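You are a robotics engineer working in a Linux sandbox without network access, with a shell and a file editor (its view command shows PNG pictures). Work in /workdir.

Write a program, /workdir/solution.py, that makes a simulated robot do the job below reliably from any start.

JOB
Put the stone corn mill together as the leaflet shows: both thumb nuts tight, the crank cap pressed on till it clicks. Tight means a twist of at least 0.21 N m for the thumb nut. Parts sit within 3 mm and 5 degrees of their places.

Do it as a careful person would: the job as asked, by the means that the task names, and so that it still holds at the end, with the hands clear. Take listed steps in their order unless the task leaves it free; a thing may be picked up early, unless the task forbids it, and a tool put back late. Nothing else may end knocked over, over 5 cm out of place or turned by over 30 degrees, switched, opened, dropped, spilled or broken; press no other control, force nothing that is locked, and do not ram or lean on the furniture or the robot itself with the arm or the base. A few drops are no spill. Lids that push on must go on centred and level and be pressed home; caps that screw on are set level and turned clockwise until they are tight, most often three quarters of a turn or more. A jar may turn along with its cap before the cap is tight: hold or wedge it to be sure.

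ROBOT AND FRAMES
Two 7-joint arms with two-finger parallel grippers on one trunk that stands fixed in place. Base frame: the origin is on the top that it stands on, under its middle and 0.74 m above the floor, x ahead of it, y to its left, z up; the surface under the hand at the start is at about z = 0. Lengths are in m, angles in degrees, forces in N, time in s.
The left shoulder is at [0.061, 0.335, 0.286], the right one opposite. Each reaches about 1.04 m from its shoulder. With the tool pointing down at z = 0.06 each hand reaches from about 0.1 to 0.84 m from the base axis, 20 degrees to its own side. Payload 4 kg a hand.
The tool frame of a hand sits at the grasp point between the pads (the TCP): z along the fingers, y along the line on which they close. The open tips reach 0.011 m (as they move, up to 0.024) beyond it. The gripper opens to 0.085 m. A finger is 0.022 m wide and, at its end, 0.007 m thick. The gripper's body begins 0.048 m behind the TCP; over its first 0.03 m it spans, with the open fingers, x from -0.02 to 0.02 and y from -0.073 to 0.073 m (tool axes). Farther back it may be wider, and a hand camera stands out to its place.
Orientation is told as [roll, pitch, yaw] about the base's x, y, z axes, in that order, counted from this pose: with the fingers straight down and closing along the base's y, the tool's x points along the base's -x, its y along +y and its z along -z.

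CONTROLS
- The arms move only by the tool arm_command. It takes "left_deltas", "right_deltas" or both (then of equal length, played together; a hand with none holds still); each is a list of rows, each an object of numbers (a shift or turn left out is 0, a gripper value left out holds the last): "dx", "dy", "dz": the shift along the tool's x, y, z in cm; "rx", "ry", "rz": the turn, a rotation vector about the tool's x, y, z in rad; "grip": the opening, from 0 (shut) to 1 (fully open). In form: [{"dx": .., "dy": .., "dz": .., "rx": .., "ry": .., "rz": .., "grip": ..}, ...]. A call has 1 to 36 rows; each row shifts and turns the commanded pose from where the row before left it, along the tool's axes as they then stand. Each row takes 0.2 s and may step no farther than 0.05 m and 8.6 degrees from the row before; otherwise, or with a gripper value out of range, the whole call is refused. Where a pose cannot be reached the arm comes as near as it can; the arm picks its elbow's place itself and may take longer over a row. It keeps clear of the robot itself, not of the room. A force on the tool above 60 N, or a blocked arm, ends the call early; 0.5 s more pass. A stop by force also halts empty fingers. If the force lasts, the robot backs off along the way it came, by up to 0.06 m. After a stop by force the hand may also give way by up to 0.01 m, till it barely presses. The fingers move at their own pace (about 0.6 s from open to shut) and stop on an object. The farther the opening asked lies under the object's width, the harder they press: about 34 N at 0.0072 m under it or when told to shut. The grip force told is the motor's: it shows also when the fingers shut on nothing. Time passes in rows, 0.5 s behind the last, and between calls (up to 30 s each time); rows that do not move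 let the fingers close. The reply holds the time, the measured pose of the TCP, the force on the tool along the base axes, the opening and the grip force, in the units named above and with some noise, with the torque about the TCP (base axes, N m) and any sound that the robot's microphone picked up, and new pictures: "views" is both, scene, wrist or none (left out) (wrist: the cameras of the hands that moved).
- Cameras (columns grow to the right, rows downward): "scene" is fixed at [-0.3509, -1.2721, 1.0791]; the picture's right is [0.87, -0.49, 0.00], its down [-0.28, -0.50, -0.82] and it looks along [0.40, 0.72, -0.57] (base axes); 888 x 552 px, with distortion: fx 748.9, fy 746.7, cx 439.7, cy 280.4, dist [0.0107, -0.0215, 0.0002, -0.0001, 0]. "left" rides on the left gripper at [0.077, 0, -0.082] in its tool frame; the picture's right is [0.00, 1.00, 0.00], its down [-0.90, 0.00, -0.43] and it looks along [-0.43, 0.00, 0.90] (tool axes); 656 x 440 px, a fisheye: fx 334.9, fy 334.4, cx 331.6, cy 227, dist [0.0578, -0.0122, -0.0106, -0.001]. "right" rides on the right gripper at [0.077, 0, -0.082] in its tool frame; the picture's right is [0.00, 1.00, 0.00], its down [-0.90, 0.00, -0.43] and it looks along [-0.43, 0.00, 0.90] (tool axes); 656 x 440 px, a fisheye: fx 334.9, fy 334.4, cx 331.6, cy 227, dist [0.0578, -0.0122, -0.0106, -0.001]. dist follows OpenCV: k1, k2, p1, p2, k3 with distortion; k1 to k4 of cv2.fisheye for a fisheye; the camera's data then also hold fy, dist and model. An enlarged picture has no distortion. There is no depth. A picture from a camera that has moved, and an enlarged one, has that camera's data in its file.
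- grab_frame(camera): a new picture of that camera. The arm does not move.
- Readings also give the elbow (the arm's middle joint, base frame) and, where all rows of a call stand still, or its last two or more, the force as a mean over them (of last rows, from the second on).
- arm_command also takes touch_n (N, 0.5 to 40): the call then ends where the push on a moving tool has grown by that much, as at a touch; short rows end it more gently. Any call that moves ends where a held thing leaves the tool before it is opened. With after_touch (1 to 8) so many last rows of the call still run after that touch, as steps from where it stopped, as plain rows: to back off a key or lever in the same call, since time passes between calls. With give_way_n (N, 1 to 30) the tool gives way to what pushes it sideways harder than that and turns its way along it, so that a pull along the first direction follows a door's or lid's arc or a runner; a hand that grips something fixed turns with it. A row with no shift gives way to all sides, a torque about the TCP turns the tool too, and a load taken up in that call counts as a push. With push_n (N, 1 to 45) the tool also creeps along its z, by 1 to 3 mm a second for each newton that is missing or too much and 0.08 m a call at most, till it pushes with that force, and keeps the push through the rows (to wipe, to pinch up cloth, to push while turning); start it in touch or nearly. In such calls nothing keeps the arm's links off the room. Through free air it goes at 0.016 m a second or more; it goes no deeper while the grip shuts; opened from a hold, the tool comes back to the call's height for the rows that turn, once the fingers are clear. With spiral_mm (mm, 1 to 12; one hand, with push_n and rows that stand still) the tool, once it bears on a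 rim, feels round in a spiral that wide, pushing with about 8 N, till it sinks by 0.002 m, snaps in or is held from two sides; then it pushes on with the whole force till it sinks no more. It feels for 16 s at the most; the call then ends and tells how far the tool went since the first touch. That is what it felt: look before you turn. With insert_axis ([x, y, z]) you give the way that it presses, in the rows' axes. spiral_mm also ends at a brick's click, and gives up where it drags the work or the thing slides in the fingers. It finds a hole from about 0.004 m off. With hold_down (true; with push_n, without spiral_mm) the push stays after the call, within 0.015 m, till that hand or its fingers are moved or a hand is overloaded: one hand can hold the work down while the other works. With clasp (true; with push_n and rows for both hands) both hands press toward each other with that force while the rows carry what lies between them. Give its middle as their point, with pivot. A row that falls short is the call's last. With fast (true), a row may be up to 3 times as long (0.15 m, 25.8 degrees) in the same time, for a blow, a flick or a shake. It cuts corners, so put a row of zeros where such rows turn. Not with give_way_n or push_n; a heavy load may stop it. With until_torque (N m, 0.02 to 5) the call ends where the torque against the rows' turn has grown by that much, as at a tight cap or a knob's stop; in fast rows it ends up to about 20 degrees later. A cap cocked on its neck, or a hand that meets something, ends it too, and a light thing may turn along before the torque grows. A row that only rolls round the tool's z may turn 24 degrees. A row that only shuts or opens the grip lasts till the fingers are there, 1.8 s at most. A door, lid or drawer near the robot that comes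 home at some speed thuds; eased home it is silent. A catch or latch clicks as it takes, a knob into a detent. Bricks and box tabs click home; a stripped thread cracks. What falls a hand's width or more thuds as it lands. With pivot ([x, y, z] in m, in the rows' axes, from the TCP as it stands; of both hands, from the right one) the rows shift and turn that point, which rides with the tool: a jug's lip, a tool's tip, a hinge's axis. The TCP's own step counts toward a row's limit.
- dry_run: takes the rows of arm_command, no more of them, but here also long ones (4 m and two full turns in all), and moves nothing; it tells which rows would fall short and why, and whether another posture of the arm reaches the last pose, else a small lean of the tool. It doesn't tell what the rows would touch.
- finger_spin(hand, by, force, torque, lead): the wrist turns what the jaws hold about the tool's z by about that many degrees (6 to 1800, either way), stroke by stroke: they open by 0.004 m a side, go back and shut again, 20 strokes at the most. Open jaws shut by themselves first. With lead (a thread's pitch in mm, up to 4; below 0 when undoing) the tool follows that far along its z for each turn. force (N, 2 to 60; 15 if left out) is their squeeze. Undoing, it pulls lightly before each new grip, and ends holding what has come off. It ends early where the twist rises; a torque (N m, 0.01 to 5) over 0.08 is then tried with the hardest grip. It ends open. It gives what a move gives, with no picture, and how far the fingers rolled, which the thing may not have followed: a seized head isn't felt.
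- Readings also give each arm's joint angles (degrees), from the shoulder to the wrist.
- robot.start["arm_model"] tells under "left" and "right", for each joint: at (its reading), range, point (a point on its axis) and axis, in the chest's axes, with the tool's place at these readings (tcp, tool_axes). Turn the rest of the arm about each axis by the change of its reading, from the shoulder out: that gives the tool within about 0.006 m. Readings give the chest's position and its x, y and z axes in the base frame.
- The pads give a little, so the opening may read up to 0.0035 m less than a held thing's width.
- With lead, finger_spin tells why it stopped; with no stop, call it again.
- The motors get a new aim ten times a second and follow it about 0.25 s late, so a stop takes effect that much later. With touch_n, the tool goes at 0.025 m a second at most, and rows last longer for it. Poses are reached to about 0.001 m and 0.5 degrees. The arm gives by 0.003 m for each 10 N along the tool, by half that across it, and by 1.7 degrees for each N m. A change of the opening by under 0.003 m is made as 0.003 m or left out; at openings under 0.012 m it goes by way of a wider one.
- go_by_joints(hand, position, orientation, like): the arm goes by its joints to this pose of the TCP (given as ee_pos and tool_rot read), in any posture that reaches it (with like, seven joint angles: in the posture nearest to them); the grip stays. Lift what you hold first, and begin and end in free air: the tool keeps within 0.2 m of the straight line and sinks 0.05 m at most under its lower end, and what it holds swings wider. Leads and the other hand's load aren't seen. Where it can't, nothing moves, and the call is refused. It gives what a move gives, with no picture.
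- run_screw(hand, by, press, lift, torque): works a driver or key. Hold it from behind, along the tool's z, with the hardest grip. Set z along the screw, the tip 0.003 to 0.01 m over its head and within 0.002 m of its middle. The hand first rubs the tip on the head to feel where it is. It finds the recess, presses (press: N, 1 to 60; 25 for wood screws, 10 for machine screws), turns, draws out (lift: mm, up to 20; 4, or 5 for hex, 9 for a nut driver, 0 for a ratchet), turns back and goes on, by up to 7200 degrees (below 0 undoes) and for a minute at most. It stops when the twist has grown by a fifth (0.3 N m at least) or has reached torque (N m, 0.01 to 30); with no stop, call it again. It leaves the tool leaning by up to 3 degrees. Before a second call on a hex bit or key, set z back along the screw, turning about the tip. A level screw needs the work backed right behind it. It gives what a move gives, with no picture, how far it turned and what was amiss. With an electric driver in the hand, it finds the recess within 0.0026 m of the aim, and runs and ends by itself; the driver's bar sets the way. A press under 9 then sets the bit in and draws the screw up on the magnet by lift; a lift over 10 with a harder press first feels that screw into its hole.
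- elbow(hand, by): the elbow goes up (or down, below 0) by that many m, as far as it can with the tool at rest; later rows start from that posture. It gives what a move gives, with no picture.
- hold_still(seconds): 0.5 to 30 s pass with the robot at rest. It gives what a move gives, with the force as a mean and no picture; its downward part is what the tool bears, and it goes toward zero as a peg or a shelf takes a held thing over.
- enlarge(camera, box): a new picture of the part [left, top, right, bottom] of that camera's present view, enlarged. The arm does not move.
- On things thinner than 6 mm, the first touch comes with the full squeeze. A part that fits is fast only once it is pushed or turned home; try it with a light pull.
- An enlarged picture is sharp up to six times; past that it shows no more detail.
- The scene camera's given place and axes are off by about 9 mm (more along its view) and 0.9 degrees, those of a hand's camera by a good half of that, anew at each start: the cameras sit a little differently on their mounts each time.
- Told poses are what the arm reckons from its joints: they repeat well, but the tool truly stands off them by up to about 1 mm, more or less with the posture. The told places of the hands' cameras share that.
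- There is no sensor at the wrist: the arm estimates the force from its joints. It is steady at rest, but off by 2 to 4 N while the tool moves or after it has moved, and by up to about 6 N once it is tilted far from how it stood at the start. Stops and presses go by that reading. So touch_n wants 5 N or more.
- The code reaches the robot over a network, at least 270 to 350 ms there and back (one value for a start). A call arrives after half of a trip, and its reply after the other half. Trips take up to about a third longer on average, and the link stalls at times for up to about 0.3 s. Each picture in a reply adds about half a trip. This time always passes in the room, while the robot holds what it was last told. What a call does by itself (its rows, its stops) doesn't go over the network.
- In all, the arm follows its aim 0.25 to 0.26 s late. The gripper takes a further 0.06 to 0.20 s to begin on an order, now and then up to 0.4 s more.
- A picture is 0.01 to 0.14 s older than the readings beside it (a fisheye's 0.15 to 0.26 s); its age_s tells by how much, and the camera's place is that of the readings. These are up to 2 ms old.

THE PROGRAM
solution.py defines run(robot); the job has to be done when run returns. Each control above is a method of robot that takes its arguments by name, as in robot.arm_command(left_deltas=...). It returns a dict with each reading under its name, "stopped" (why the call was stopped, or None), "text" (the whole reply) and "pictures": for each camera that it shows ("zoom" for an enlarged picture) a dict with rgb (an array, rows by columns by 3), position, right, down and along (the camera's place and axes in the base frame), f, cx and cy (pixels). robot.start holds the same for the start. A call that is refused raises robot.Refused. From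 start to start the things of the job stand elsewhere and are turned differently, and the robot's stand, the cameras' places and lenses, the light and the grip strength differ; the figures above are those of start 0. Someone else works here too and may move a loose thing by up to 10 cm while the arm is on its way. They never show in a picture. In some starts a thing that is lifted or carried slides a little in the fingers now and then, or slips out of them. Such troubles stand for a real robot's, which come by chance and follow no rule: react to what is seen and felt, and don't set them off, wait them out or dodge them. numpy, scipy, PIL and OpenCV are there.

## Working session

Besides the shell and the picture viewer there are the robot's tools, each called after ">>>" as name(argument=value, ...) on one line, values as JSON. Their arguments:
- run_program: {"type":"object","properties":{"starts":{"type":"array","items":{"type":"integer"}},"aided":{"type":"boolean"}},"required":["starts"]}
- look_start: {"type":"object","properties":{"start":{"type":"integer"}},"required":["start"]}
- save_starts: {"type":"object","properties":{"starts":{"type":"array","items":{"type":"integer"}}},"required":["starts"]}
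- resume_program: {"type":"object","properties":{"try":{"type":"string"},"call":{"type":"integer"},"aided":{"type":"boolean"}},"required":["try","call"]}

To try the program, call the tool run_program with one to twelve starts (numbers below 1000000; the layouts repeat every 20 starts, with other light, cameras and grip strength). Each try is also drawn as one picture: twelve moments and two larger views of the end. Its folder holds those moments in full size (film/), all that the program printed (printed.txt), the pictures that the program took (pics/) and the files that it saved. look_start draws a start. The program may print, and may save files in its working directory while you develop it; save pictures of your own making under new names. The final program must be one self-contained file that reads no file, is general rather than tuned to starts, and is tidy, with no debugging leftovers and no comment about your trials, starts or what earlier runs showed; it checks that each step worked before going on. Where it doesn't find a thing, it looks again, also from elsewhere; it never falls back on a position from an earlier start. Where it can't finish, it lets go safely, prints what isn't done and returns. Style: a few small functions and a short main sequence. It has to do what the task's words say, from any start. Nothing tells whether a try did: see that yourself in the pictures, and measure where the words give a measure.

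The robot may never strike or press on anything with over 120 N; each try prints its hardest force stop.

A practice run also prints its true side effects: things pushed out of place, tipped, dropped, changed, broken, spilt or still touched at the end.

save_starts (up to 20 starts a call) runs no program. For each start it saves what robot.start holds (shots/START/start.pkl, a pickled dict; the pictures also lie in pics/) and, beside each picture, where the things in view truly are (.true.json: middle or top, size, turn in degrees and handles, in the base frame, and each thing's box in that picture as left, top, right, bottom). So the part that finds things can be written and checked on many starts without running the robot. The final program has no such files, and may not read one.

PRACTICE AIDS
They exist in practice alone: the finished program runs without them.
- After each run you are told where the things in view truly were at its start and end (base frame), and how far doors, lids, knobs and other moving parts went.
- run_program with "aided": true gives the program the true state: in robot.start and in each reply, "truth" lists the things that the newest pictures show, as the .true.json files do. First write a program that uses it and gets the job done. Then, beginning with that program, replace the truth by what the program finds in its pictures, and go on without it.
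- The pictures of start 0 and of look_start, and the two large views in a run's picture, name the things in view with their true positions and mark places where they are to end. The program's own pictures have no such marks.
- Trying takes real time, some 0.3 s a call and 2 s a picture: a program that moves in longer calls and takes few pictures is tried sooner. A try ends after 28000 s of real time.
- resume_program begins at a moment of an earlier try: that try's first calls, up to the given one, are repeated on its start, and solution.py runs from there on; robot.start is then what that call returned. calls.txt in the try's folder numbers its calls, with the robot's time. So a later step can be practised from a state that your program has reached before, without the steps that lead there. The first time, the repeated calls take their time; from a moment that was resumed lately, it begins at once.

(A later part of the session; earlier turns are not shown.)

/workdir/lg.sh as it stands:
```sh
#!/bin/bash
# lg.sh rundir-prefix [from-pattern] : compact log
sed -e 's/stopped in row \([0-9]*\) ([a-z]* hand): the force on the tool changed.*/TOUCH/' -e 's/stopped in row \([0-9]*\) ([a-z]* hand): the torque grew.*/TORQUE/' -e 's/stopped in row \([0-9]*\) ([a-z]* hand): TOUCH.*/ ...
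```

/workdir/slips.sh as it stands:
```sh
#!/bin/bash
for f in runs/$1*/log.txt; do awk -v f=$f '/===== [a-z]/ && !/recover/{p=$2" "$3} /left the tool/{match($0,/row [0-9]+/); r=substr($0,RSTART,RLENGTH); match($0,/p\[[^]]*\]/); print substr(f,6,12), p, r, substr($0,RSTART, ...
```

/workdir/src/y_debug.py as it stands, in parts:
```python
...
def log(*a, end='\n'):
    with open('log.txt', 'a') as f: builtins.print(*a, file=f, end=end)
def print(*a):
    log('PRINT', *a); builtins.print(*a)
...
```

```bash
cd /workdir && ./slips.sh 024; W=230 ./lg.sh 024_start204 "===== crank" | head -90
```

```text
024_start204 PRINT the thumb nut is not in the fingers
       NOW thumb nut [0.263, -0.371, 0.021] yaw -57.0 tilt 0
       NOW thumb nut [0.372, 0.056, 0.136] yaw -35.0 tilt 0
024_start204 thumb nut row 9 p[372.8, -253.5, 203.9]
       NOW thumb nut [0.374, -0.283, 0.021] yaw -102.0 tilt 0
       NOW thumb nut [0.372, 0.056, 0.136] yaw -35.0 tilt 0
024_start204 PRINT the cap did not click
       NOW crank cap [0.386, -0.027, 0.193] yaw 19.0 tilt 31
024_start204 PRINT the cap was not found
       NOW crank cap [0.388, -0.023, 0.144] yaw -105.0 tilt 143
024_start204 PRINT the cap is not where it was
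       NOW crank cap [0.388, -0.023, 0.144] yaw -105.0 tilt 143
024_start204 PRINT the cap is not where it was
       NOW crank cap [0.388, -0.023, 0.144] yaw -105.0 tilt 143
024_start204 PRINT the cap was not found
024_start204 PRINT gave up on the cap
024_start204 PRINT not fitted: cap
024_start206 PRINT the crank does not go down
       NOW mill crank [0.331, -0.04, 0.229] yaw -178.0 tilt 1
       NOW crank cap [0.229, -0.338, 0.02] yaw -74.0 tilt 0
024_start211 thumb nut row 5 p[245.4, -281.1, 179.3]
       NOW thumb nut [0.31, -0.332, 0.021] yaw -30.0 tilt 0
       NOW thumb nut [0.246, -0.28, 0.021] yaw -176.0 tilt 0
    ===== crank
== state 395 after call 395
#396 t1062 r {'grip': 38.0} p[371.9,-135.4,203.1] d[-0.4,-0.2,-0.3] F[1,1,0] w38.9 ey-0.28  
#397 t1066 r  p[372.9,-419.9,111.4] d[-0.3,0.2,0.0] F[0,0,2] w38.9 ey-0.34  
    (o398) [true-seen [-0.0,-0.0,-0.0] tilt 0 yaw -45 seen -46]    locate 0.47 [-2.62,-1.65] -0.71
#399 t1069 r  p[370.3,-422.6,111.6] d[0.4,-0.1,0.2] F[1,1,1] w38.9 ey-0.34  
#400 t1072 r {'touch_n': 10} p[369.3,-422.8,53.4] d[-0.6,-0.3,0.0] F[-1,1,1] w38.9 ey-0.35  
#401 t1074 r {'grip': 0.0} p[369.7,-423.0,53.6] d[-0.0,-0.4,0.2] F[0,1,1] w25.5 ey-0.35  
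#402 t1076 r  p[369.4,-423.1,73.2] d[-0.3,-0.4,-0.3] F[0,1,-1] w25.5 ey-0.35  
#403 t1080 r  p[317.1,-418.9,68.8] d[0.8,0.1,0.2] F[0,1,0] w25.5 ey-0.35  
    (o404) [true-seen [-2.3,1.2,-0.2] tilt 1 yaw -137 seen -138]    in hand 0.5 [0.68,-0.24,0.04] [0.77,-1.14,3.51]
#405 t1082 r  p[316.0,-417.5,69.7] d[0.3,0.7,0.5] F[0,0,-1] w25.5 ey-0.35  
#406 t1085 r {'touch_n': 7} p[315.5,-418.1,53.2] d[-0.3,-0.2,29.9] F[0,0,2] w25.5 ey-0.36 TOUCH
    above 0.09
#407 t1086 r {'grip': 38.0} p[315.6,-418.0,53.2] d[0.1,0.1,0.0] F[0,0,0] w38.1 ey-0.36  
#408 t1088 r  p[315.9,-417.3,103.3] d[0.3,0.7,0.1] F[0,0,0] w38.1 ey-0.33  
#409 t1089 r {'grip': 36.0} p[315.9,-417.3,103.1] d[0.2,0.5,-0.1] F[0,0,0] w35.3 ey-0.33  
#410 t1094 r  p[372.6,-360.4,110.7] d[0.1,-0.3,0.7] F[-1,0,0] w35.3 ey-0.33  
    (o411) [true-seen [-0.7,-0.0,0.0] tilt 0 yaw -134 seen -134]    locate 0.69 [-0.07,1.47] 0.55
#412 t1096 r  p[372.2,-358.5,110.5] d[-0.2,0.2,-0.2] F[0,1,1] w35.3 ey-0.33  
#413 t1100 r {'touch_n': 10} p[372.0,-358.8,37.2] d[-0.4,-0.1,-0.3] F[0,0,1] w35.3 ey-0.34  
#414 t1102 r {'grip': 0.0} p[372.3,-358.8,37.4] d[0.0,-0.1,0.0] F[0,1,1] w22.7 ey-0.34  
#415 t1103 r  p[372.7,-358.3,57.5] d[0.4,0.4,0.1] F[-1,1,-1] w22.7 ey-0.34  
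#416 t1108 r  p[373.8,-40.4,254.1] d[0.1,-0.7,-0.3] F[0,1,0] w22.7 ey-0.23  
    (o417) [true-seen [-1.8,-0.1,-2.3] tilt 3 yaw -180 seen -180]    in hand 0.56 [0.11,0.08,0.0] [-0.03,0.82,-0.31]
#418 t1111 r  p[373.6,-70.2,255.1] d[-0.2,-0.3,0.7] F[0,2,-1] w22.7 ey-0.25  
    (o419) [true-seen [-1.4,0.5,0.5] tilt 1 yaw -96 seen -4]    locate 0.64 [2.03,-0.81] -4.12
#420 t1113 r  p[374.3,-40.7,254.9] d[-0.1,-0.3,-0.2] F[0,0,-1] w22.7 ey-0.23  
#421 t1118 r {'touch_n': 7} p[375.2,-39.7,199.9] d[0.8,0.8,30.4] F[-1,0,0] w22.7 ey-0.22 TOUCH
    above 0.5
#422 t1120 r  p[374.3,-40.4,199.8] d[0.4,-0.8,-0.1] F[0,1,0] w22.7 ey-0.22  
#423 t1121 r {'grip': 36.0} p[374.3,-40.2,199.8] d[0.3,-0.3,-0.1] F[0,1,0] w36.1 ey-0.22  
#424 t1123 r  p[373.7,-40.9,255.4] d[-0.6,-0.7,0.6] F[0,1,0] w36.1 ey-0.23  
    (o425) [true-seen [-0.9,-0.2,0.6] tilt 4 yaw 179 seen 179]    seated 0.69 [2.02,-0.69,0.49] [0.03,-0.27,-0.78]
    ===== cap
== state 425 after call 425
#426 t1126 r {'grip': 34.0} p[373.8,-40.9,255.1] d[-0.3,-0.5,0.1] F[0,1,0] w33.3 ey-0.23  
#427 t1130 r  p[324.2,-224.5,104.9] d[0.2,-0.5,0.8] F[0,1,1] w33.3 ey-0.28  
    (o428) [true-seen [-0.8,-0.1,0.0] tilt 0 yaw 2 seen 0]    locate 0.69 [-2.23,-2.91] 0.0
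#429 t1132 r  p[322.1,-226.9,104.7] d[0.3,0.0,-0.2] F[1,1,1] w33.3 ey-0.28  
#430 t1136 r {'touch_n': 10} p[321.8,-227.0,39.3] d[0.0,-0.1,0.2] F[0,1,0] w33.3 ey-0.24  
#431 t1137 r {'grip': 0.0} p[321.9,-227.0,39.3] d[0.1,-0.1,0.1] F[1,1,0] w21.6 ey-0.24  
#432 t1139 r  p[321.9,-226.8,59.4] d[0.1,0.2,0.2] F[0,1,1] w21.6 ey-0.25  
#433 t1143 r  p[375.2,-40.4,256.9] d[1.1,-0.8,0.6] F[0,1,1] w20.4 ey-0.24  
    (o434) [true-seen [9.2,9.7,0.7] tilt 32 yaw 19 seen 30]    in hand 0.12 [-0.42,-0.1,-0.7] [-0.01,0.37,0.0]
#435 t1146 r  p[395.9,-61.4,256.7] d[0.2,-0.3,0.1] F[0,1,1] w20.4 ey-0.25  
    (o436)    locate 0.69 [2.05,-1.06] 1.53
#437 t1147 r  p[374.6,-41.0,256.3] d[0.2,-0.3,-0.4] F[0,1,0] w20.4 ey-0.24  
#438 t1152 r {'touch_n': 7} p[375.1,-40.3,212.2] d[0.6,0.5,25.6] F[0,1,2] w20.4 ey-0.23 TOUCH
    above -4.1
#439 t1154 r {'push_n': 16} p[376.1,-38.7,210.9] d[1.0,1.6,-1.3] F[0,1,17] w20.4 ey-0.23  
    TEXT []
#440 t1157 r {'push_n': 24} p[376.2,-38.4,210.9] d[0.1,0.3,0.0] F[0,1,24] w20.4 ey-0.23  
    TEXT []
#441 t1159 r {'push_n': 32} p[376.7,-37.2,210.5] d[0.6,1.4,-0.4] F[-1,0,32] w20.4 ey-0.23  
    TEXT []
PRINT the cap did not click
NOW crank cap [0.386,-0.027,0.193] yaw 19.0 tilt 31
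    ===== recover cap
== state 442 after call 442
#443 t1161 l {'grip': 85.0} p[399.7,300.2,339.7] d[-0.3,0.2,-0.2] F[1,2,0] w84.8 ey0.37  
#444 t1162 l  p[399.7,300.2,339.7] d[0.0,0.0,0.0] F[1,2,0] w84.8 ey0.37  
#445 t1164 r {'grip': 32.4} p[376.7,-37.0,210.7] d[0.0,0.2,0.2] F[0,1,0] w32.5 ey-0.23  
#446 t1166 r  p[375.2,-40.0,262.9] d[-1.5,-3.0,-17.1] F[0,1,0] w32.5 ey-0.24  
#447 t1168 r {'grip': 85.0} p[375.3,-40.0,262.5] d[0.1,0.0,-0.4] F[0,1,0] w85.1 ey-0.24  
#448 t1169 r  p[375.5,-39.7,250.0] d[0.2,0.3,0.0] F[1,1,1] w85.1 ey-0.24  
    (o449) [true-seen [11.2,12.3,-50.9] tilt 143 yaw -105 seen -0]    seated 0.33 [4.47,4.39,-2.09] [-0.07,-0.02,-0.0]
#450 t1171 r {'grip': 85.0} p[375.6,-39.8,250.1] d[0.2,0.1,0.1] F[1,1,1] w85.1 ey-0.24  
#451 t1174 r  p[362.2,-80.3,291.8] d[0.1,-0.1,-0.2] F[0,1,0] w85.1 ey-0.26  
#453 t1177 r  p[362.1,-230.3,292.4] d[-0.2,-0.1,0.4] F[0,1,1] w85.1 ey-0.29  
#455 t1180 r  p[362.1,-380.4,292.3] d[-0.4,-0.2,0.3] F[1,2,0] w85.1 ey-0.30  
#457 t1184 r  p[400.2,-500.0,340.2] d[0.2,0.1,0.2] F[0,2,0] w85.1 ey-0.32  
#458 t1185 l {'grip': 85.0} p[399.9,300.1,339.6] d[0.2,-0.1,-0.1] F[1,2,0] w84.8 ey0.37  
#459 t1189 l  p[362.7,-0.1,291.2] d[0.7,0.1,-0.8] F[2,3,2] w84.8 ey0.28  
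#461 t1193 l  p[361.7,150.2,291.1] d[-0.1,0.4,-0.9] F[2,2,1] w84.8 ey0.35  
#463 t1196 l  p[361.7,300.1,291.9] d[0.1,0.3,-0.1] F[1,2,0] w84.8 ey0.37  
    found 0.2 None None
#465 t1199 l {'grip': 85.0} p[361.7,300.1,291.9] d[0.1,0.2,-0.1] F[1,2,1] w84.8 ey0.37  
#466 t1203 l  p[302.1,-0.8,252.4] d[0.1,-0.6,0.4] F[1,2,0] w84.8 ey0.29  
#468 t1207 l  p[302.1,150.1,252.1] d[0.3,0.3,0.1] F[2,2,3] w84.8 ey0.37  
#470 t1210 l  p[302.5,299.5,251.7] d[0.9,-0.3,-0.3] F[2,1,1] w84.8 ey0.38  
#472 t1214 l  p[400.6,300.0,340.4] d[0.6,0.1,0.4] F[1,2,1] w84.8 ey0.37  
#473 t1215 r {'grip': 85.0} p[400.2,-499.8,340.2] d[0.1,0.3,0.1] F[0,2,0] w85.1 ey-0.32  
#474 t1220 r  p[300.5,-80.4,252.5] d[-1.6,-0.2,0.5] F[0,1,1] w85.1 ey-0.27  
#476 t1223 r  p[302.3,-230.4,252.4] d[0.0,-0.2,0.4] F[0,1,0] w85.1 ey-0.30  
#478 t1227 r  p[302.8,-380.1,252.2] d[0.3,0.1,0.2] F[0,2,0] w85.1 ey-0.29  
    found 0.2 None None
#480 t1231 r  p[399.6,-499.7,340.1] d[-0.4,0.4,0.1] F[-1,2,1] w85.1 ey-0.31  
#481 t1233 l {'grip': 85.0} p[400.6,300.0,340.4] d[0.4,0.1,0.3] F[1,1,1] w84.8 ey0.37  
#482 t1237 l  p[432.4,-0.1,331.2] d[0.4,-0.0,-0.8] F[1,0,0] w84.8 ey0.26  
```

```bash
cd /workdir && W=230 ./lg.sh 024_start206 "===== crank" | head -75
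```

```text
    ===== crank
== state 334 after call 334
#335 t912 r {'grip': 36.0} p[370.7,-134.2,204.6] d[-0.3,0.5,0.1] F[2,0,-1] w36.0 ey-0.28  
#336 t916 r  p[223.1,-82.5,109.9] d[-0.9,-0.5,-0.1] F[2,0,1] w36.0 ey-0.22  
    (o337) [true-seen [0.5,-1.0,-0.0] tilt 0 yaw -72 seen -72]    locate 0.76 [-1.1,-1.0] -2.14
#338 t918 r  p[223.3,-82.6,109.9] d[0.4,0.4,0.0] F[2,1,0] w36.0 ey-0.22  
#339 t922 r {'touch_n': 10} p[223.1,-83.0,37.6] d[0.2,0.0,0.1] F[2,0,1] w36.0 ey-0.15  
#340 t924 r {'grip': 0.0} p[223.2,-82.9,37.7] d[0.2,0.1,0.2] F[2,0,1] w22.7 ey-0.15  
#341 t925 r  p[222.9,-83.2,57.4] d[-0.1,-0.2,-0.2] F[2,0,-2] w22.7 ey-0.17  
#342 t931 r  p[373.6,-40.3,255.0] d[0.1,-0.3,0.3] F[0,0,-1] w22.7 ey-0.23  
    (o343) [true-seen [-0.5,-0.0,0.2] tilt 0 yaw 180 seen 180]    in hand 0.59 [0.1,0.02,-0.14] [-0.09,0.75,0.3]
#344 t934 r  p[373.6,-70.4,255.6] d[-0.1,-0.3,0.8] F[2,3,-2] w22.7 ey-0.24  
    (o345) [true-seen [-0.2,-0.2,0.5] tilt 0 yaw -78 seen 1]    locate 0.76 [1.21,0.17] 1.21
#346 t936 r  p[373.2,-40.0,255.8] d[-0.2,-0.2,0.2] F[2,0,-1] w22.7 ey-0.23  
#347 t940 r {'touch_n': 7} p[373.3,-39.7,212.0] d[-0.0,0.2,42.6] F[2,0,2] w22.7 ey-0.22 TOUCH
    above 12.44
    (o348) [true-seen [-0.0,-0.5,0.8] tilt 1 yaw -179 seen -179]    in hand 0.65 [-0.01,0.09,0.04] [0.06,0.47,-0.06]
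#349 t943 r  p[373.1,-39.9,232.6] d[-0.2,-0.2,-0.0] F[3,0,-2] w22.7 ey-0.22  
    (o350) [true-seen [-0.8,-0.4,1.3] tilt 1 yaw -179 seen -179]    in hand 0.64 [0.05,-0.02,-0.18] [-0.07,0.38,0.07]
#351 t945 r  p[373.0,-39.9,232.8] d[-0.6,-0.2,0.2] F[2,0,-2] w22.7 ey-0.22  
#352 t948 r {'touch_n': 7} p[373.2,-39.7,212.2] d[-0.2,0.1,42.9] F[3,0,1] w22.7 ey-0.21 TOUCH
    above 12.78
    (o353) [true-seen [0.1,-0.2,1.3] tilt 1 yaw -178 seen -179]    in hand 0.64 [0.02,0.06,0.14] [-0.03,-0.12,0.05]
#354 t966 r {'push_n': 10,'spiral_mm': 4} p[371.8,-39.2,212.4] d[-1.4,0.5,0.2] F[1,0,8] w22.7 ey-0.21  {'the right tool went since the first touch': [-0.0018,0.0004,0.0002]}
    TEXT ['the right tool went since the first touch: [-0.0018,0.0004,0.0002]']
#355 t968 r {'touch_n': 7} p[371.6,-39.0,212.4] d[-0.2,0.2,42.8] F[1,0,2] w22.7 ey-0.22 TOUCH
    above 12.84
#356 t970 r  p[371.1,-40.2,232.4] d[-0.5,-1.2,-0.2] F[2,0,-1] w22.7 ey-0.22  
    (o357) [true-seen [-0.7,0.5,0.6] tilt 0 yaw -178 seen -178]    in hand 0.61 [0.0,-0.1,-0.06] [0.0,0.42,-0.26]
#358 t972 r  p[373.5,-40.6,232.2] d[-0.2,-0.8,-0.2] F[1,0,0] w22.7 ey-0.22  
#359 t975 r {'touch_n': 7} p[373.0,-39.4,212.4] d[-0.6,0.6,42.8] F[1,0,1] w22.7 ey-0.21 TOUCH
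    above 12.92
    (o360) [true-seen [-0.4,0.2,1.1] tilt 2 yaw -179 seen -179]    in hand 0.65 [-0.02,0.08,0.15] [0.03,0.36,0.09]
#361 t993 r {'push_n': 10,'spiral_mm': 4} p[373.7,-39.8,212.6] d[0.7,-0.4,0.2] F[0,0,6] w22.7 ey-0.21  {'the right tool went since the first touch': [0.0007,-0.0002,0.0003]}
    TEXT ['the right tool went since the first touch: [0.0007,-0.0002,0.0003]']
#362 t994 r {'touch_n': 7} p[373.3,-40.1,212.6] d[0.1,-0.6,43.1] F[2,0,0] w22.7 ey-0.21 TOUCH
    above 12.96
#363 t996 r  p[374.1,-40.8,232.9] d[0.8,-0.7,0.3] F[2,0,-2] w22.7 ey-0.22  
    (o364) [true-seen [-0.5,-0.3,0.4] tilt 1 yaw -178 seen -179]    in hand 0.6 [0.04,-0.07,-0.24] [-0.04,-0.01,-0.06]
#365 t998 r  p[373.6,-39.9,233.2] d[-0.2,-0.1,0.3] F[2,0,-1] w22.7 ey-0.22  
#366 t1001 r {'touch_n': 7} p[374.0,-39.7,212.7] d[0.3,0.1,43.5] F[1,-1,2] w22.7 ey-0.21 TOUCH
    above 13.3
    (o367) [true-seen [-0.4,0.5,1.0] tilt 1 yaw -179 seen -179]    in hand 0.65 [-0.04,0.06,0.1] [0.05,0.18,-0.03]
#368 t1020 r {'push_n': 10,'spiral_mm': 4} p[373.8,-38.6,212.9] d[-0.2,1.1,0.2] F[1,1,9] w22.7 ey-0.21  {'the right tool went since the first touch': [0.0,0.0013,0.0002]}
    TEXT ['the right tool went since the first touch: [0.0,0.0013,0.0002]']
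#369 t1021 r {'touch_n': 7} p[373.6,-39.3,213.0] d[-0.3,0.0,43.6] F[1,1,2] w22.7 ey-0.21 TOUCH
    above 13.5
#370 t1023 r  p[373.6,-39.4,232.6] d[0.0,-0.1,0.1] F[1,0,-2] w22.7 ey-0.22  
    (o371) [true-seen [-0.9,0.4,0.2] tilt 1 yaw -178 seen -179]    in hand 0.6 [0.01,-0.07,-0.08] [-0.04,0.29,-0.07]
PRINT the crank does not go down
NOW mill crank [0.331,-0.04,0.229] yaw -178.0 tilt 1
NOW crank cap [0.229,-0.338,0.02] yaw -74.0 tilt 0
    ===== recover crank
== state 372 after call 372
#373 t1026 r  p[373.5,-39.4,232.4] d[-0.1,-0.1,-0.1] F[1,0,-2] w22.7 ey-0.22  
#374 t1027 r  p[373.4,-39.3,252.5] d[-0.2,0.1,0.0] F[1,0,-2] w22.7 ey-0.22  
#375 t1033 r  p[222.2,-82.4,52.5] d[-0.5,-0.1,0.1] F[1,1,0] w22.7 ey-0.16  
    (o376) [true-seen [-0.1,0.2,1.2] tilt 1 yaw -72 seen -72]    in hand 0.62 [-0.02,0.04,0.1] [-0.03,0.4,-0.16]
#377 t1036 r  p[222.7,-82.4,53.3] d[0.1,-0.2,0.8] F[1,1,0] w22.7 ey-0.16  
#378 t1038 r {'touch_n': 7} p[222.6,-82.2,38.2] d[-0.0,0.0,31.2] F[2,0,1] w22.7 ey-0.14 TOUCH
    above 0.7
#379 t1039 r {'grip': 34.7} p[222.6,-82.1,37.8] d[0.0,0.1,-0.4] F[2,0,2] w35.2 ey-0.14  
#380 t1040 r  p[222.8,-81.8,87.5] d[0.2,0.3,-0.3] F[1,0,1] w35.2 ey-0.19  
#381 t1042 l {'grip': 76.0} p[400.0,300.6,339.9] d[0.0,0.3,-0.1] F[-2,-2,-2] w76.0 ey0.37  
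#382 t1043 l  p[400.0,300.6,339.9] d[0.0,0.0,0.0] F[-2,-2,-2] w76.0 ey0.37  
#383 t1044 r {'grip': 47.2} p[222.8,-81.9,87.3] d[0.1,0.1,-0.4] F[1,0,1] w47.3 ey-0.19  
#384 t1047 r  p[223.5,-81.7,279.8] d[0.7,0.2,-0.2] F[2,2,1] w47.3 ey-0.29  
#385 t1048 r {'grip': 85.0} p[223.5,-81.7,279.7] d[0.5,0.1,-0.2] F[2,2,1] w85.3 ey-0.29  
#386 t1053 r  p[362.4,-79.3,291.8] d[0.3,0.5,-0.2] F[2,0,1] w85.3 ey-0.26  
#388 t1057 r  p[362.8,-229.4,292.1] d[0.5,0.4,0.1] F[1,0,-1] w85.3 ey-0.29  
#390 t1060 r  p[362.6,-380.3,291.5] d[0.2,-0.5,-0.5] F[2,2,0] w85.3 ey-0.30  
#392 t1064 r  p[399.8,-500.3,339.9] d[-0.2,-0.4,-0.1] F[2,1,0] w85.3 ey-0.32  
#393 t1065 l {'grip': 85.0} p[400.0,300.6,339.8] d[0.0,0.0,-0.1] F[-2,-2,-2] w84.8 ey0.37  
#394 t1069 l  p[361.7,-0.1,291.6] d[-0.4,-0.3,-0.4] F[-2,-1,-2] w84.8 ey0.28  
#396 t1072 l  p[361.8,150.9,291.9] d[-0.1,0.7,-0.1] F[0,-1,-1] w84.8 ey0.35  
```

```bash
cd /workdir && ls runs/023_start211/pics/*.png | sed 's/.*\///' | tr '\n' ' '; echo; grep -n "" runs/023_start211/calls.txt | sed -n 50,100p | awk '{printf "%s %s %s; ", $1,$2,$4}'; echo; ls runs/023_start206/pics/*.png | sed 's/.*\///' | tr '\n' ' '; cat runs/023_start211/printed.txt
```

```text
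000_left.png 000_right.png 000_scene.png 005_left.png 006_right.png 010_right.png 012_zoom.png 013_zoom.png 016_zoom.png 018_zoom.png 019_zoom.png 022_zoom.png 023_zoom.png 026_zoom.png 027_zoom.png 028_zoom.png 034_left.png 036_zoom.png 037_zoom.png 040_zoom.png 042_zoom.png 043_zoom.png 046_zoom.png 047_zoom.png 050_zoom.png 051_zoom.png 052_zoom.png 056_left.png 058_left.png 061_left.png 066_right.png 068_right.png 071_right.png 076_zoom.png 084_zoom.png 090_zoom.png 093_zoom.png 101_zoom.png 113_zoom.png 126_left.png 128_left.png 130_left.png 135_right.png 137_right.png 139_right.png 144_zoom.png 155_left.png 157_left.png 159_left.png 164_right.png 166_right.png 168_right.png 173_zoom.png 184_left.png 186_left.png 188_left.png 193_right.png 195_right.png 197_right.png 202_zoom.png 
50:50 112.8 grab_frame; 51:51 116.1 arm_command; 52:52 116.5 grab_frame; 53:53 119.7 arm_command; 54:54 120.1 grab_frame; 55:55 152.9 arm_command; 56:56 154.4 arm_command; 57:57 158.2 arm_command; 58:58 158.5 enlarge; 59:59 160.2 arm_command; 60:60 163.8 arm_command; 61:61 165.5 arm_command; 62:62 166.9 arm_command; 63:63 172.8 arm_command; 64:64 173.1 enlarge; 65:65 175.3 arm_command; 66:66 181.0 arm_command; 67:67 182.5 arm_command; 68:68 184.1 arm_command; 69:69 184.5 enlarge; 70:70 186.9 arm_command; 71:71 190.8 arm_command; 72:72 191.2 enlarge; 73:73 193.3 arm_command; 74:74 198.0 arm_command; 75:75 199.7 arm_command; 76:76 201.8 arm_command; 77:77 205.3 arm_command; 78:78 205.7 enlarge; 79:79 207.7 arm_command; 80:80 209.8 arm_command; 81:81 211.5 arm_command; 82:82 213.5 arm_command; 83:83 216.9 arm_command; 84:84 218.2 arm_command; 85:85 219.9 arm_command; 86:86 222.0 arm_command; 87:87 223.3 arm_command; 88:88 225.6 arm_command; 89:89 226.0 enlarge; 90:90 227.9 arm_command; 91:91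 229.4 arm_command; 92:92 230.9 arm_command; 93:93 232.4 arm_command; 94:94 233.8 arm_command; 95:95 235.2 arm_command; 96:96 236.5 arm_command; 97:97 237.8 arm_command; 98:98 239.5 arm_command; 99:99 242.6 arm_command; 100:100 243.0 grab_frame; 
000_left.png 000_right.png 000_scene.png 005_left.png 006_right.png 010_right.png 012_zoom.png 013_zoom.png 016_zoom.png 018_zoom.png 019_zoom.png 022_zoom.png 023_zoom.png 026_zoom.png 027_zoom.png 028_zoom.png 034_left.png 036_zoom.png 037_zoom.png 040_zoom.png 041_zoom.png 042_zoom.png 045_zoom.png 046_zoom.png 049_zoom.png 050_zoom.png 051_zoom.png 055_left.png 057_left.png 060_left.png 065_right.png 067_right.png 070_right.png 075_zoom.png 083_zoom.png 089_zoom.png 092_zoom.png 100_zoom.png 106_zoom.png 110_zoom.png 117_zoom.png 125_zoom.png 128_zoom.png 136_left.png 138_left.png 141_left.png 145_right.png 147_right.png 150_right.png 155_zoom.png 162_zoom.png 168_zoom.png 173_zoom.png 179_zoom.png 186_zoom.png 190_zoom.png 196_zoom.png 202_zoom.png 205_zoom.png 212_zoom.png 217_zoom.png 220_zoom.png 227_zoom.png 230_zoom.png 232_zoom.png 236_zoom.png 241_zoom.png 248_zoom.png 252_right.png 254_right.png 256_right.png 260_left.png 262_left.png 264_left.png 268_left.png 270_left.png 272_left.png 276_right.png 278_right.png 280_right.png 285_left.png 287_left.png 289_left.png 293_right.png 295_right.png 297_right.png 306_left.png 308_left.png 310_left.png 315_right.png 317_right.png 319_right.png 324_left.png 326_left.png 328_left.png 332_right.png 334_right.png 336_right.png 341_left.png 343_left.png 345_left.png 349_right.png 351_right.png 353_right.png 362_left.png 364_left.png 366_left.png 370_right.png 372_right.png 374_right.png 379_left.png 381_left.png 383_left.png 387_right.png 389_right.png 391_right.png 397_left.png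 399_left.png 401_left.png 405_right.png 407_right.png 409_right.png 418_left.png 420_left.png 422_left.png 426_right.png 428_right.png 430_right.png 435_left.png 437_left.png 439_left.png 443_right.png 445_right.png 447_right.png 452_left.png 454_left.png 456_left.png 460_right.png 462_right.png 464_right.png the spindle is not in the fingers
the left arm did not get where it was to go
the spindle is not in the fingers
the spindle is not in the fingers
the spindle is not in the fingers
gave up on the spindle
not fitted: spindle, lower stone, upper stone, worm, sleeve, sleeve, hopper, thumb nut, thumb nut, crank, cap
```

```bash
cd /workdir && cat sheet.py; P=runs/023_start211/pics; Q=runs/023_start206/pics; python3 sheet.py v/a.png 4 360 $P/093_zoom.png $P/101_zoom.png $P/113_zoom.png $P/128_left.png $Q/220_zoom.png $Q/227_zoom.png $Q/230_zoom.png $Q/232_zoom.png $Q/236_zoom.png $Q/241_zoom.png $Q/248_zoom.png $Q/252_right.png; ls runs/023_start211/film
```

```text
import sys
from PIL import Image, ImageDraw
def sheet(files, out, cols=3, size=520):
    rows=(len(files)+cols-1)//cols
    ims=[Image.open(f).convert('RGB') for f in files]
    for im in ims: im.thumbnail((size,size))
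    h=max(im.size[1] for im in ims)
    W=Image.new('RGB',(cols*size,rows*h))
    for i,(f,im) in enumerate(zip(files,ims)):
        ImageDraw.Draw(im).text((4,4),'/'.join(f.split('/')[-2:]),fill=(0,255,255))
        W.paste(im,((i%cols)*size,(i//cols)*h))
    W.save(out)
if __name__=='__main__':
    sheet(sys.argv[4:], sys.argv[1], int(sys.argv[2]), int(sys.argv[3]))
00_0s.png
01_26s.png
02_42s.png
03_70s.png
04_88s.png
05_112s.png
06_164s.png
07_193s.png
08_229s.png
09_316s.png
10_399s.png
11_485s.png
```

View /workdir/v/a.png

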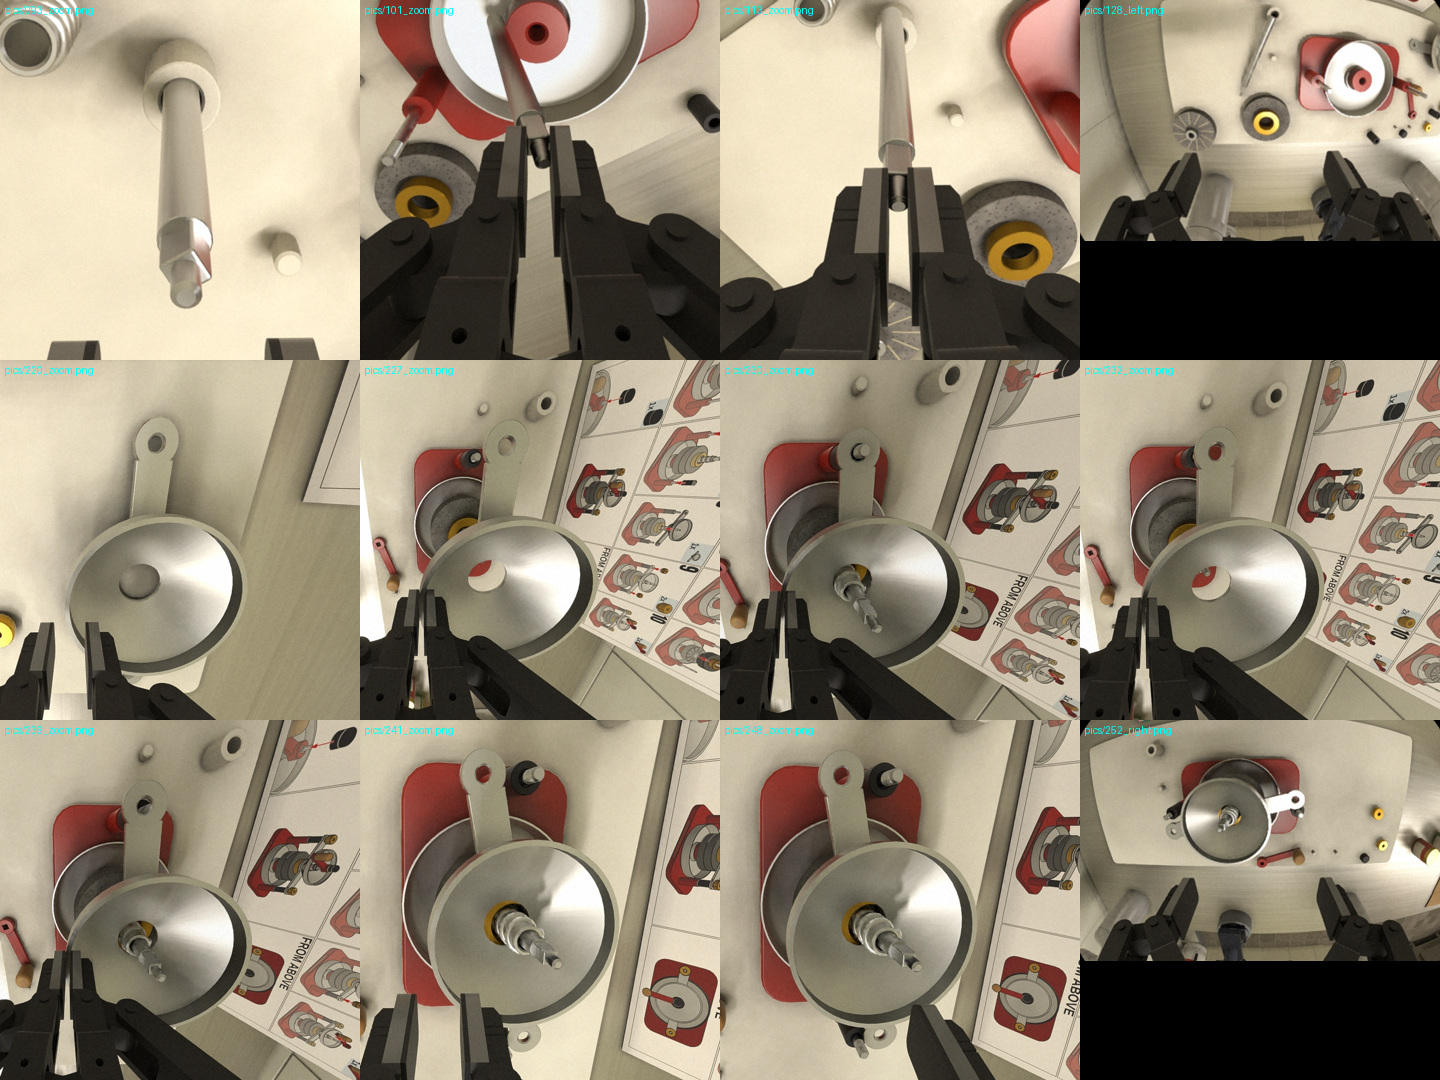

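```bash
cd /workdir && cat > st1.py <<'E'
import glob,re,collections,sys,numpy as np
A=collections.defaultdict(list); Q=collections.defaultdict(list)
for f in sorted(sum([glob.glob(f'runs/{p}*/log.txt') for p in sys.argv[1:]],[])):
    cur=None
    for l in open(f):
        m=re.search(r'===== (.*)',l)
        if m: cur=m.group(1).strip(); A[cur].append([f[5:17]])
        m=re.search(r'^\s+above (\S+)',l)
        if m: A[cur][-1].append(float(m.group(1)))
        m=re.search(r'in hand (\S+)',l)
        if m: Q[cur].append(float(m.group(1)))
for k,v in A.items():
    if 'recover' in k: continue
    lim=10.5 if 'nut' in k else 3
    bad=[x for x in v if any(a>lim for a in x[1:])]
    print(k,len(v),'caught',len(bad),'q',np.round(np.percentile(Q[k],[0,3,10,50]),2))
    for x in bad: print('     ',x[0],np.round(x[1:]).astype(int).tolist())
E
python3 st1.py 019 020 022 024
```

```text
pan 40 caught 0 q [0.64 0.65 0.66 0.74]
spindle 36 caught 0 q [0.61 0.63 0.67 0.76]
lower stone 44 caught 2 q [0.73 0.75 0.77 0.8 ]
      020_start103 [5]
      020_start110 [4]
upper stone 36 caught 0 q [0.83 0.83 0.84 0.89]
worm 40 caught 1 q [0.65 0.82 0.85 0.9 ]
      019_start35/ [6, -1]
sleeve 69 caught 20 q [0.43 0.47 0.53 0.63]
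      019_start34/ [54, 54, -2]
      019_start36/ [55, 55, -1]
      020_start106 [55, 54, -2]
      020_start108 [6, -1]
      020_start111 [26, 55, -2]
      022_start106 [55, 55, -2]
      022_start106 [55, 56, -1]
      022_start110 [39, 27, -1]
      022_start110 [53, 21, -3]
      022_start112 [55, 55, -1]
      022_start115 [56, 0]
      022_start115 [41, 54, -2]
      022_start116 [55, 55, -1]
      022_start116 [23, 0]
      022_start43/ [41, 0]
      022_start43/ [56, 0]
      024_start204 [40, 0]
      024_start206 [41, 0]
      024_start211 [41, 0]
      024_start211 [56, 0]
hopper 36 caught 6 q [0.38 0.43 0.51 0.68]
      020_start104 [18, -2]
      022_start103 [12, -4]
      022_start106 [24, 10, -3]
      022_start112 [19, -1]
      024_start204 [17, 21, -1]
      024_start206 [24, 15, -2]
thumb nut 76 caught 1 q [0.57 0.6  0.63 0.69]
      019_start41/ [15, 8]
crank 39 caught 5 q [0.45 0.5  0.52 0.59]
      020_start101 [1, 10, 11, -3]
      022_start110 [9, 21, 21, 21, 21, 21, 22]
      022_start110 [8, 22, -4]
      024_start206 [12, 13, 13, 13, 13, 13, 14]
      024_start206 [13, 13, 0]
cap 39 caught 9 q [0.12 0.39 0.44 0.59]
      019_start65/ [6, -2]
      019_start77/ [0, 6, 7, -2]
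      020_start101 [7, 7, -1]
      020_start105 [7, -1]
      020_start108 [7, 6, -2]
      022_start103 [1, 6, 0]
      022_start107 [0, 7, 0]
      022_start112 [7, 0]
      022_start43/ [1, 6, 0]
```

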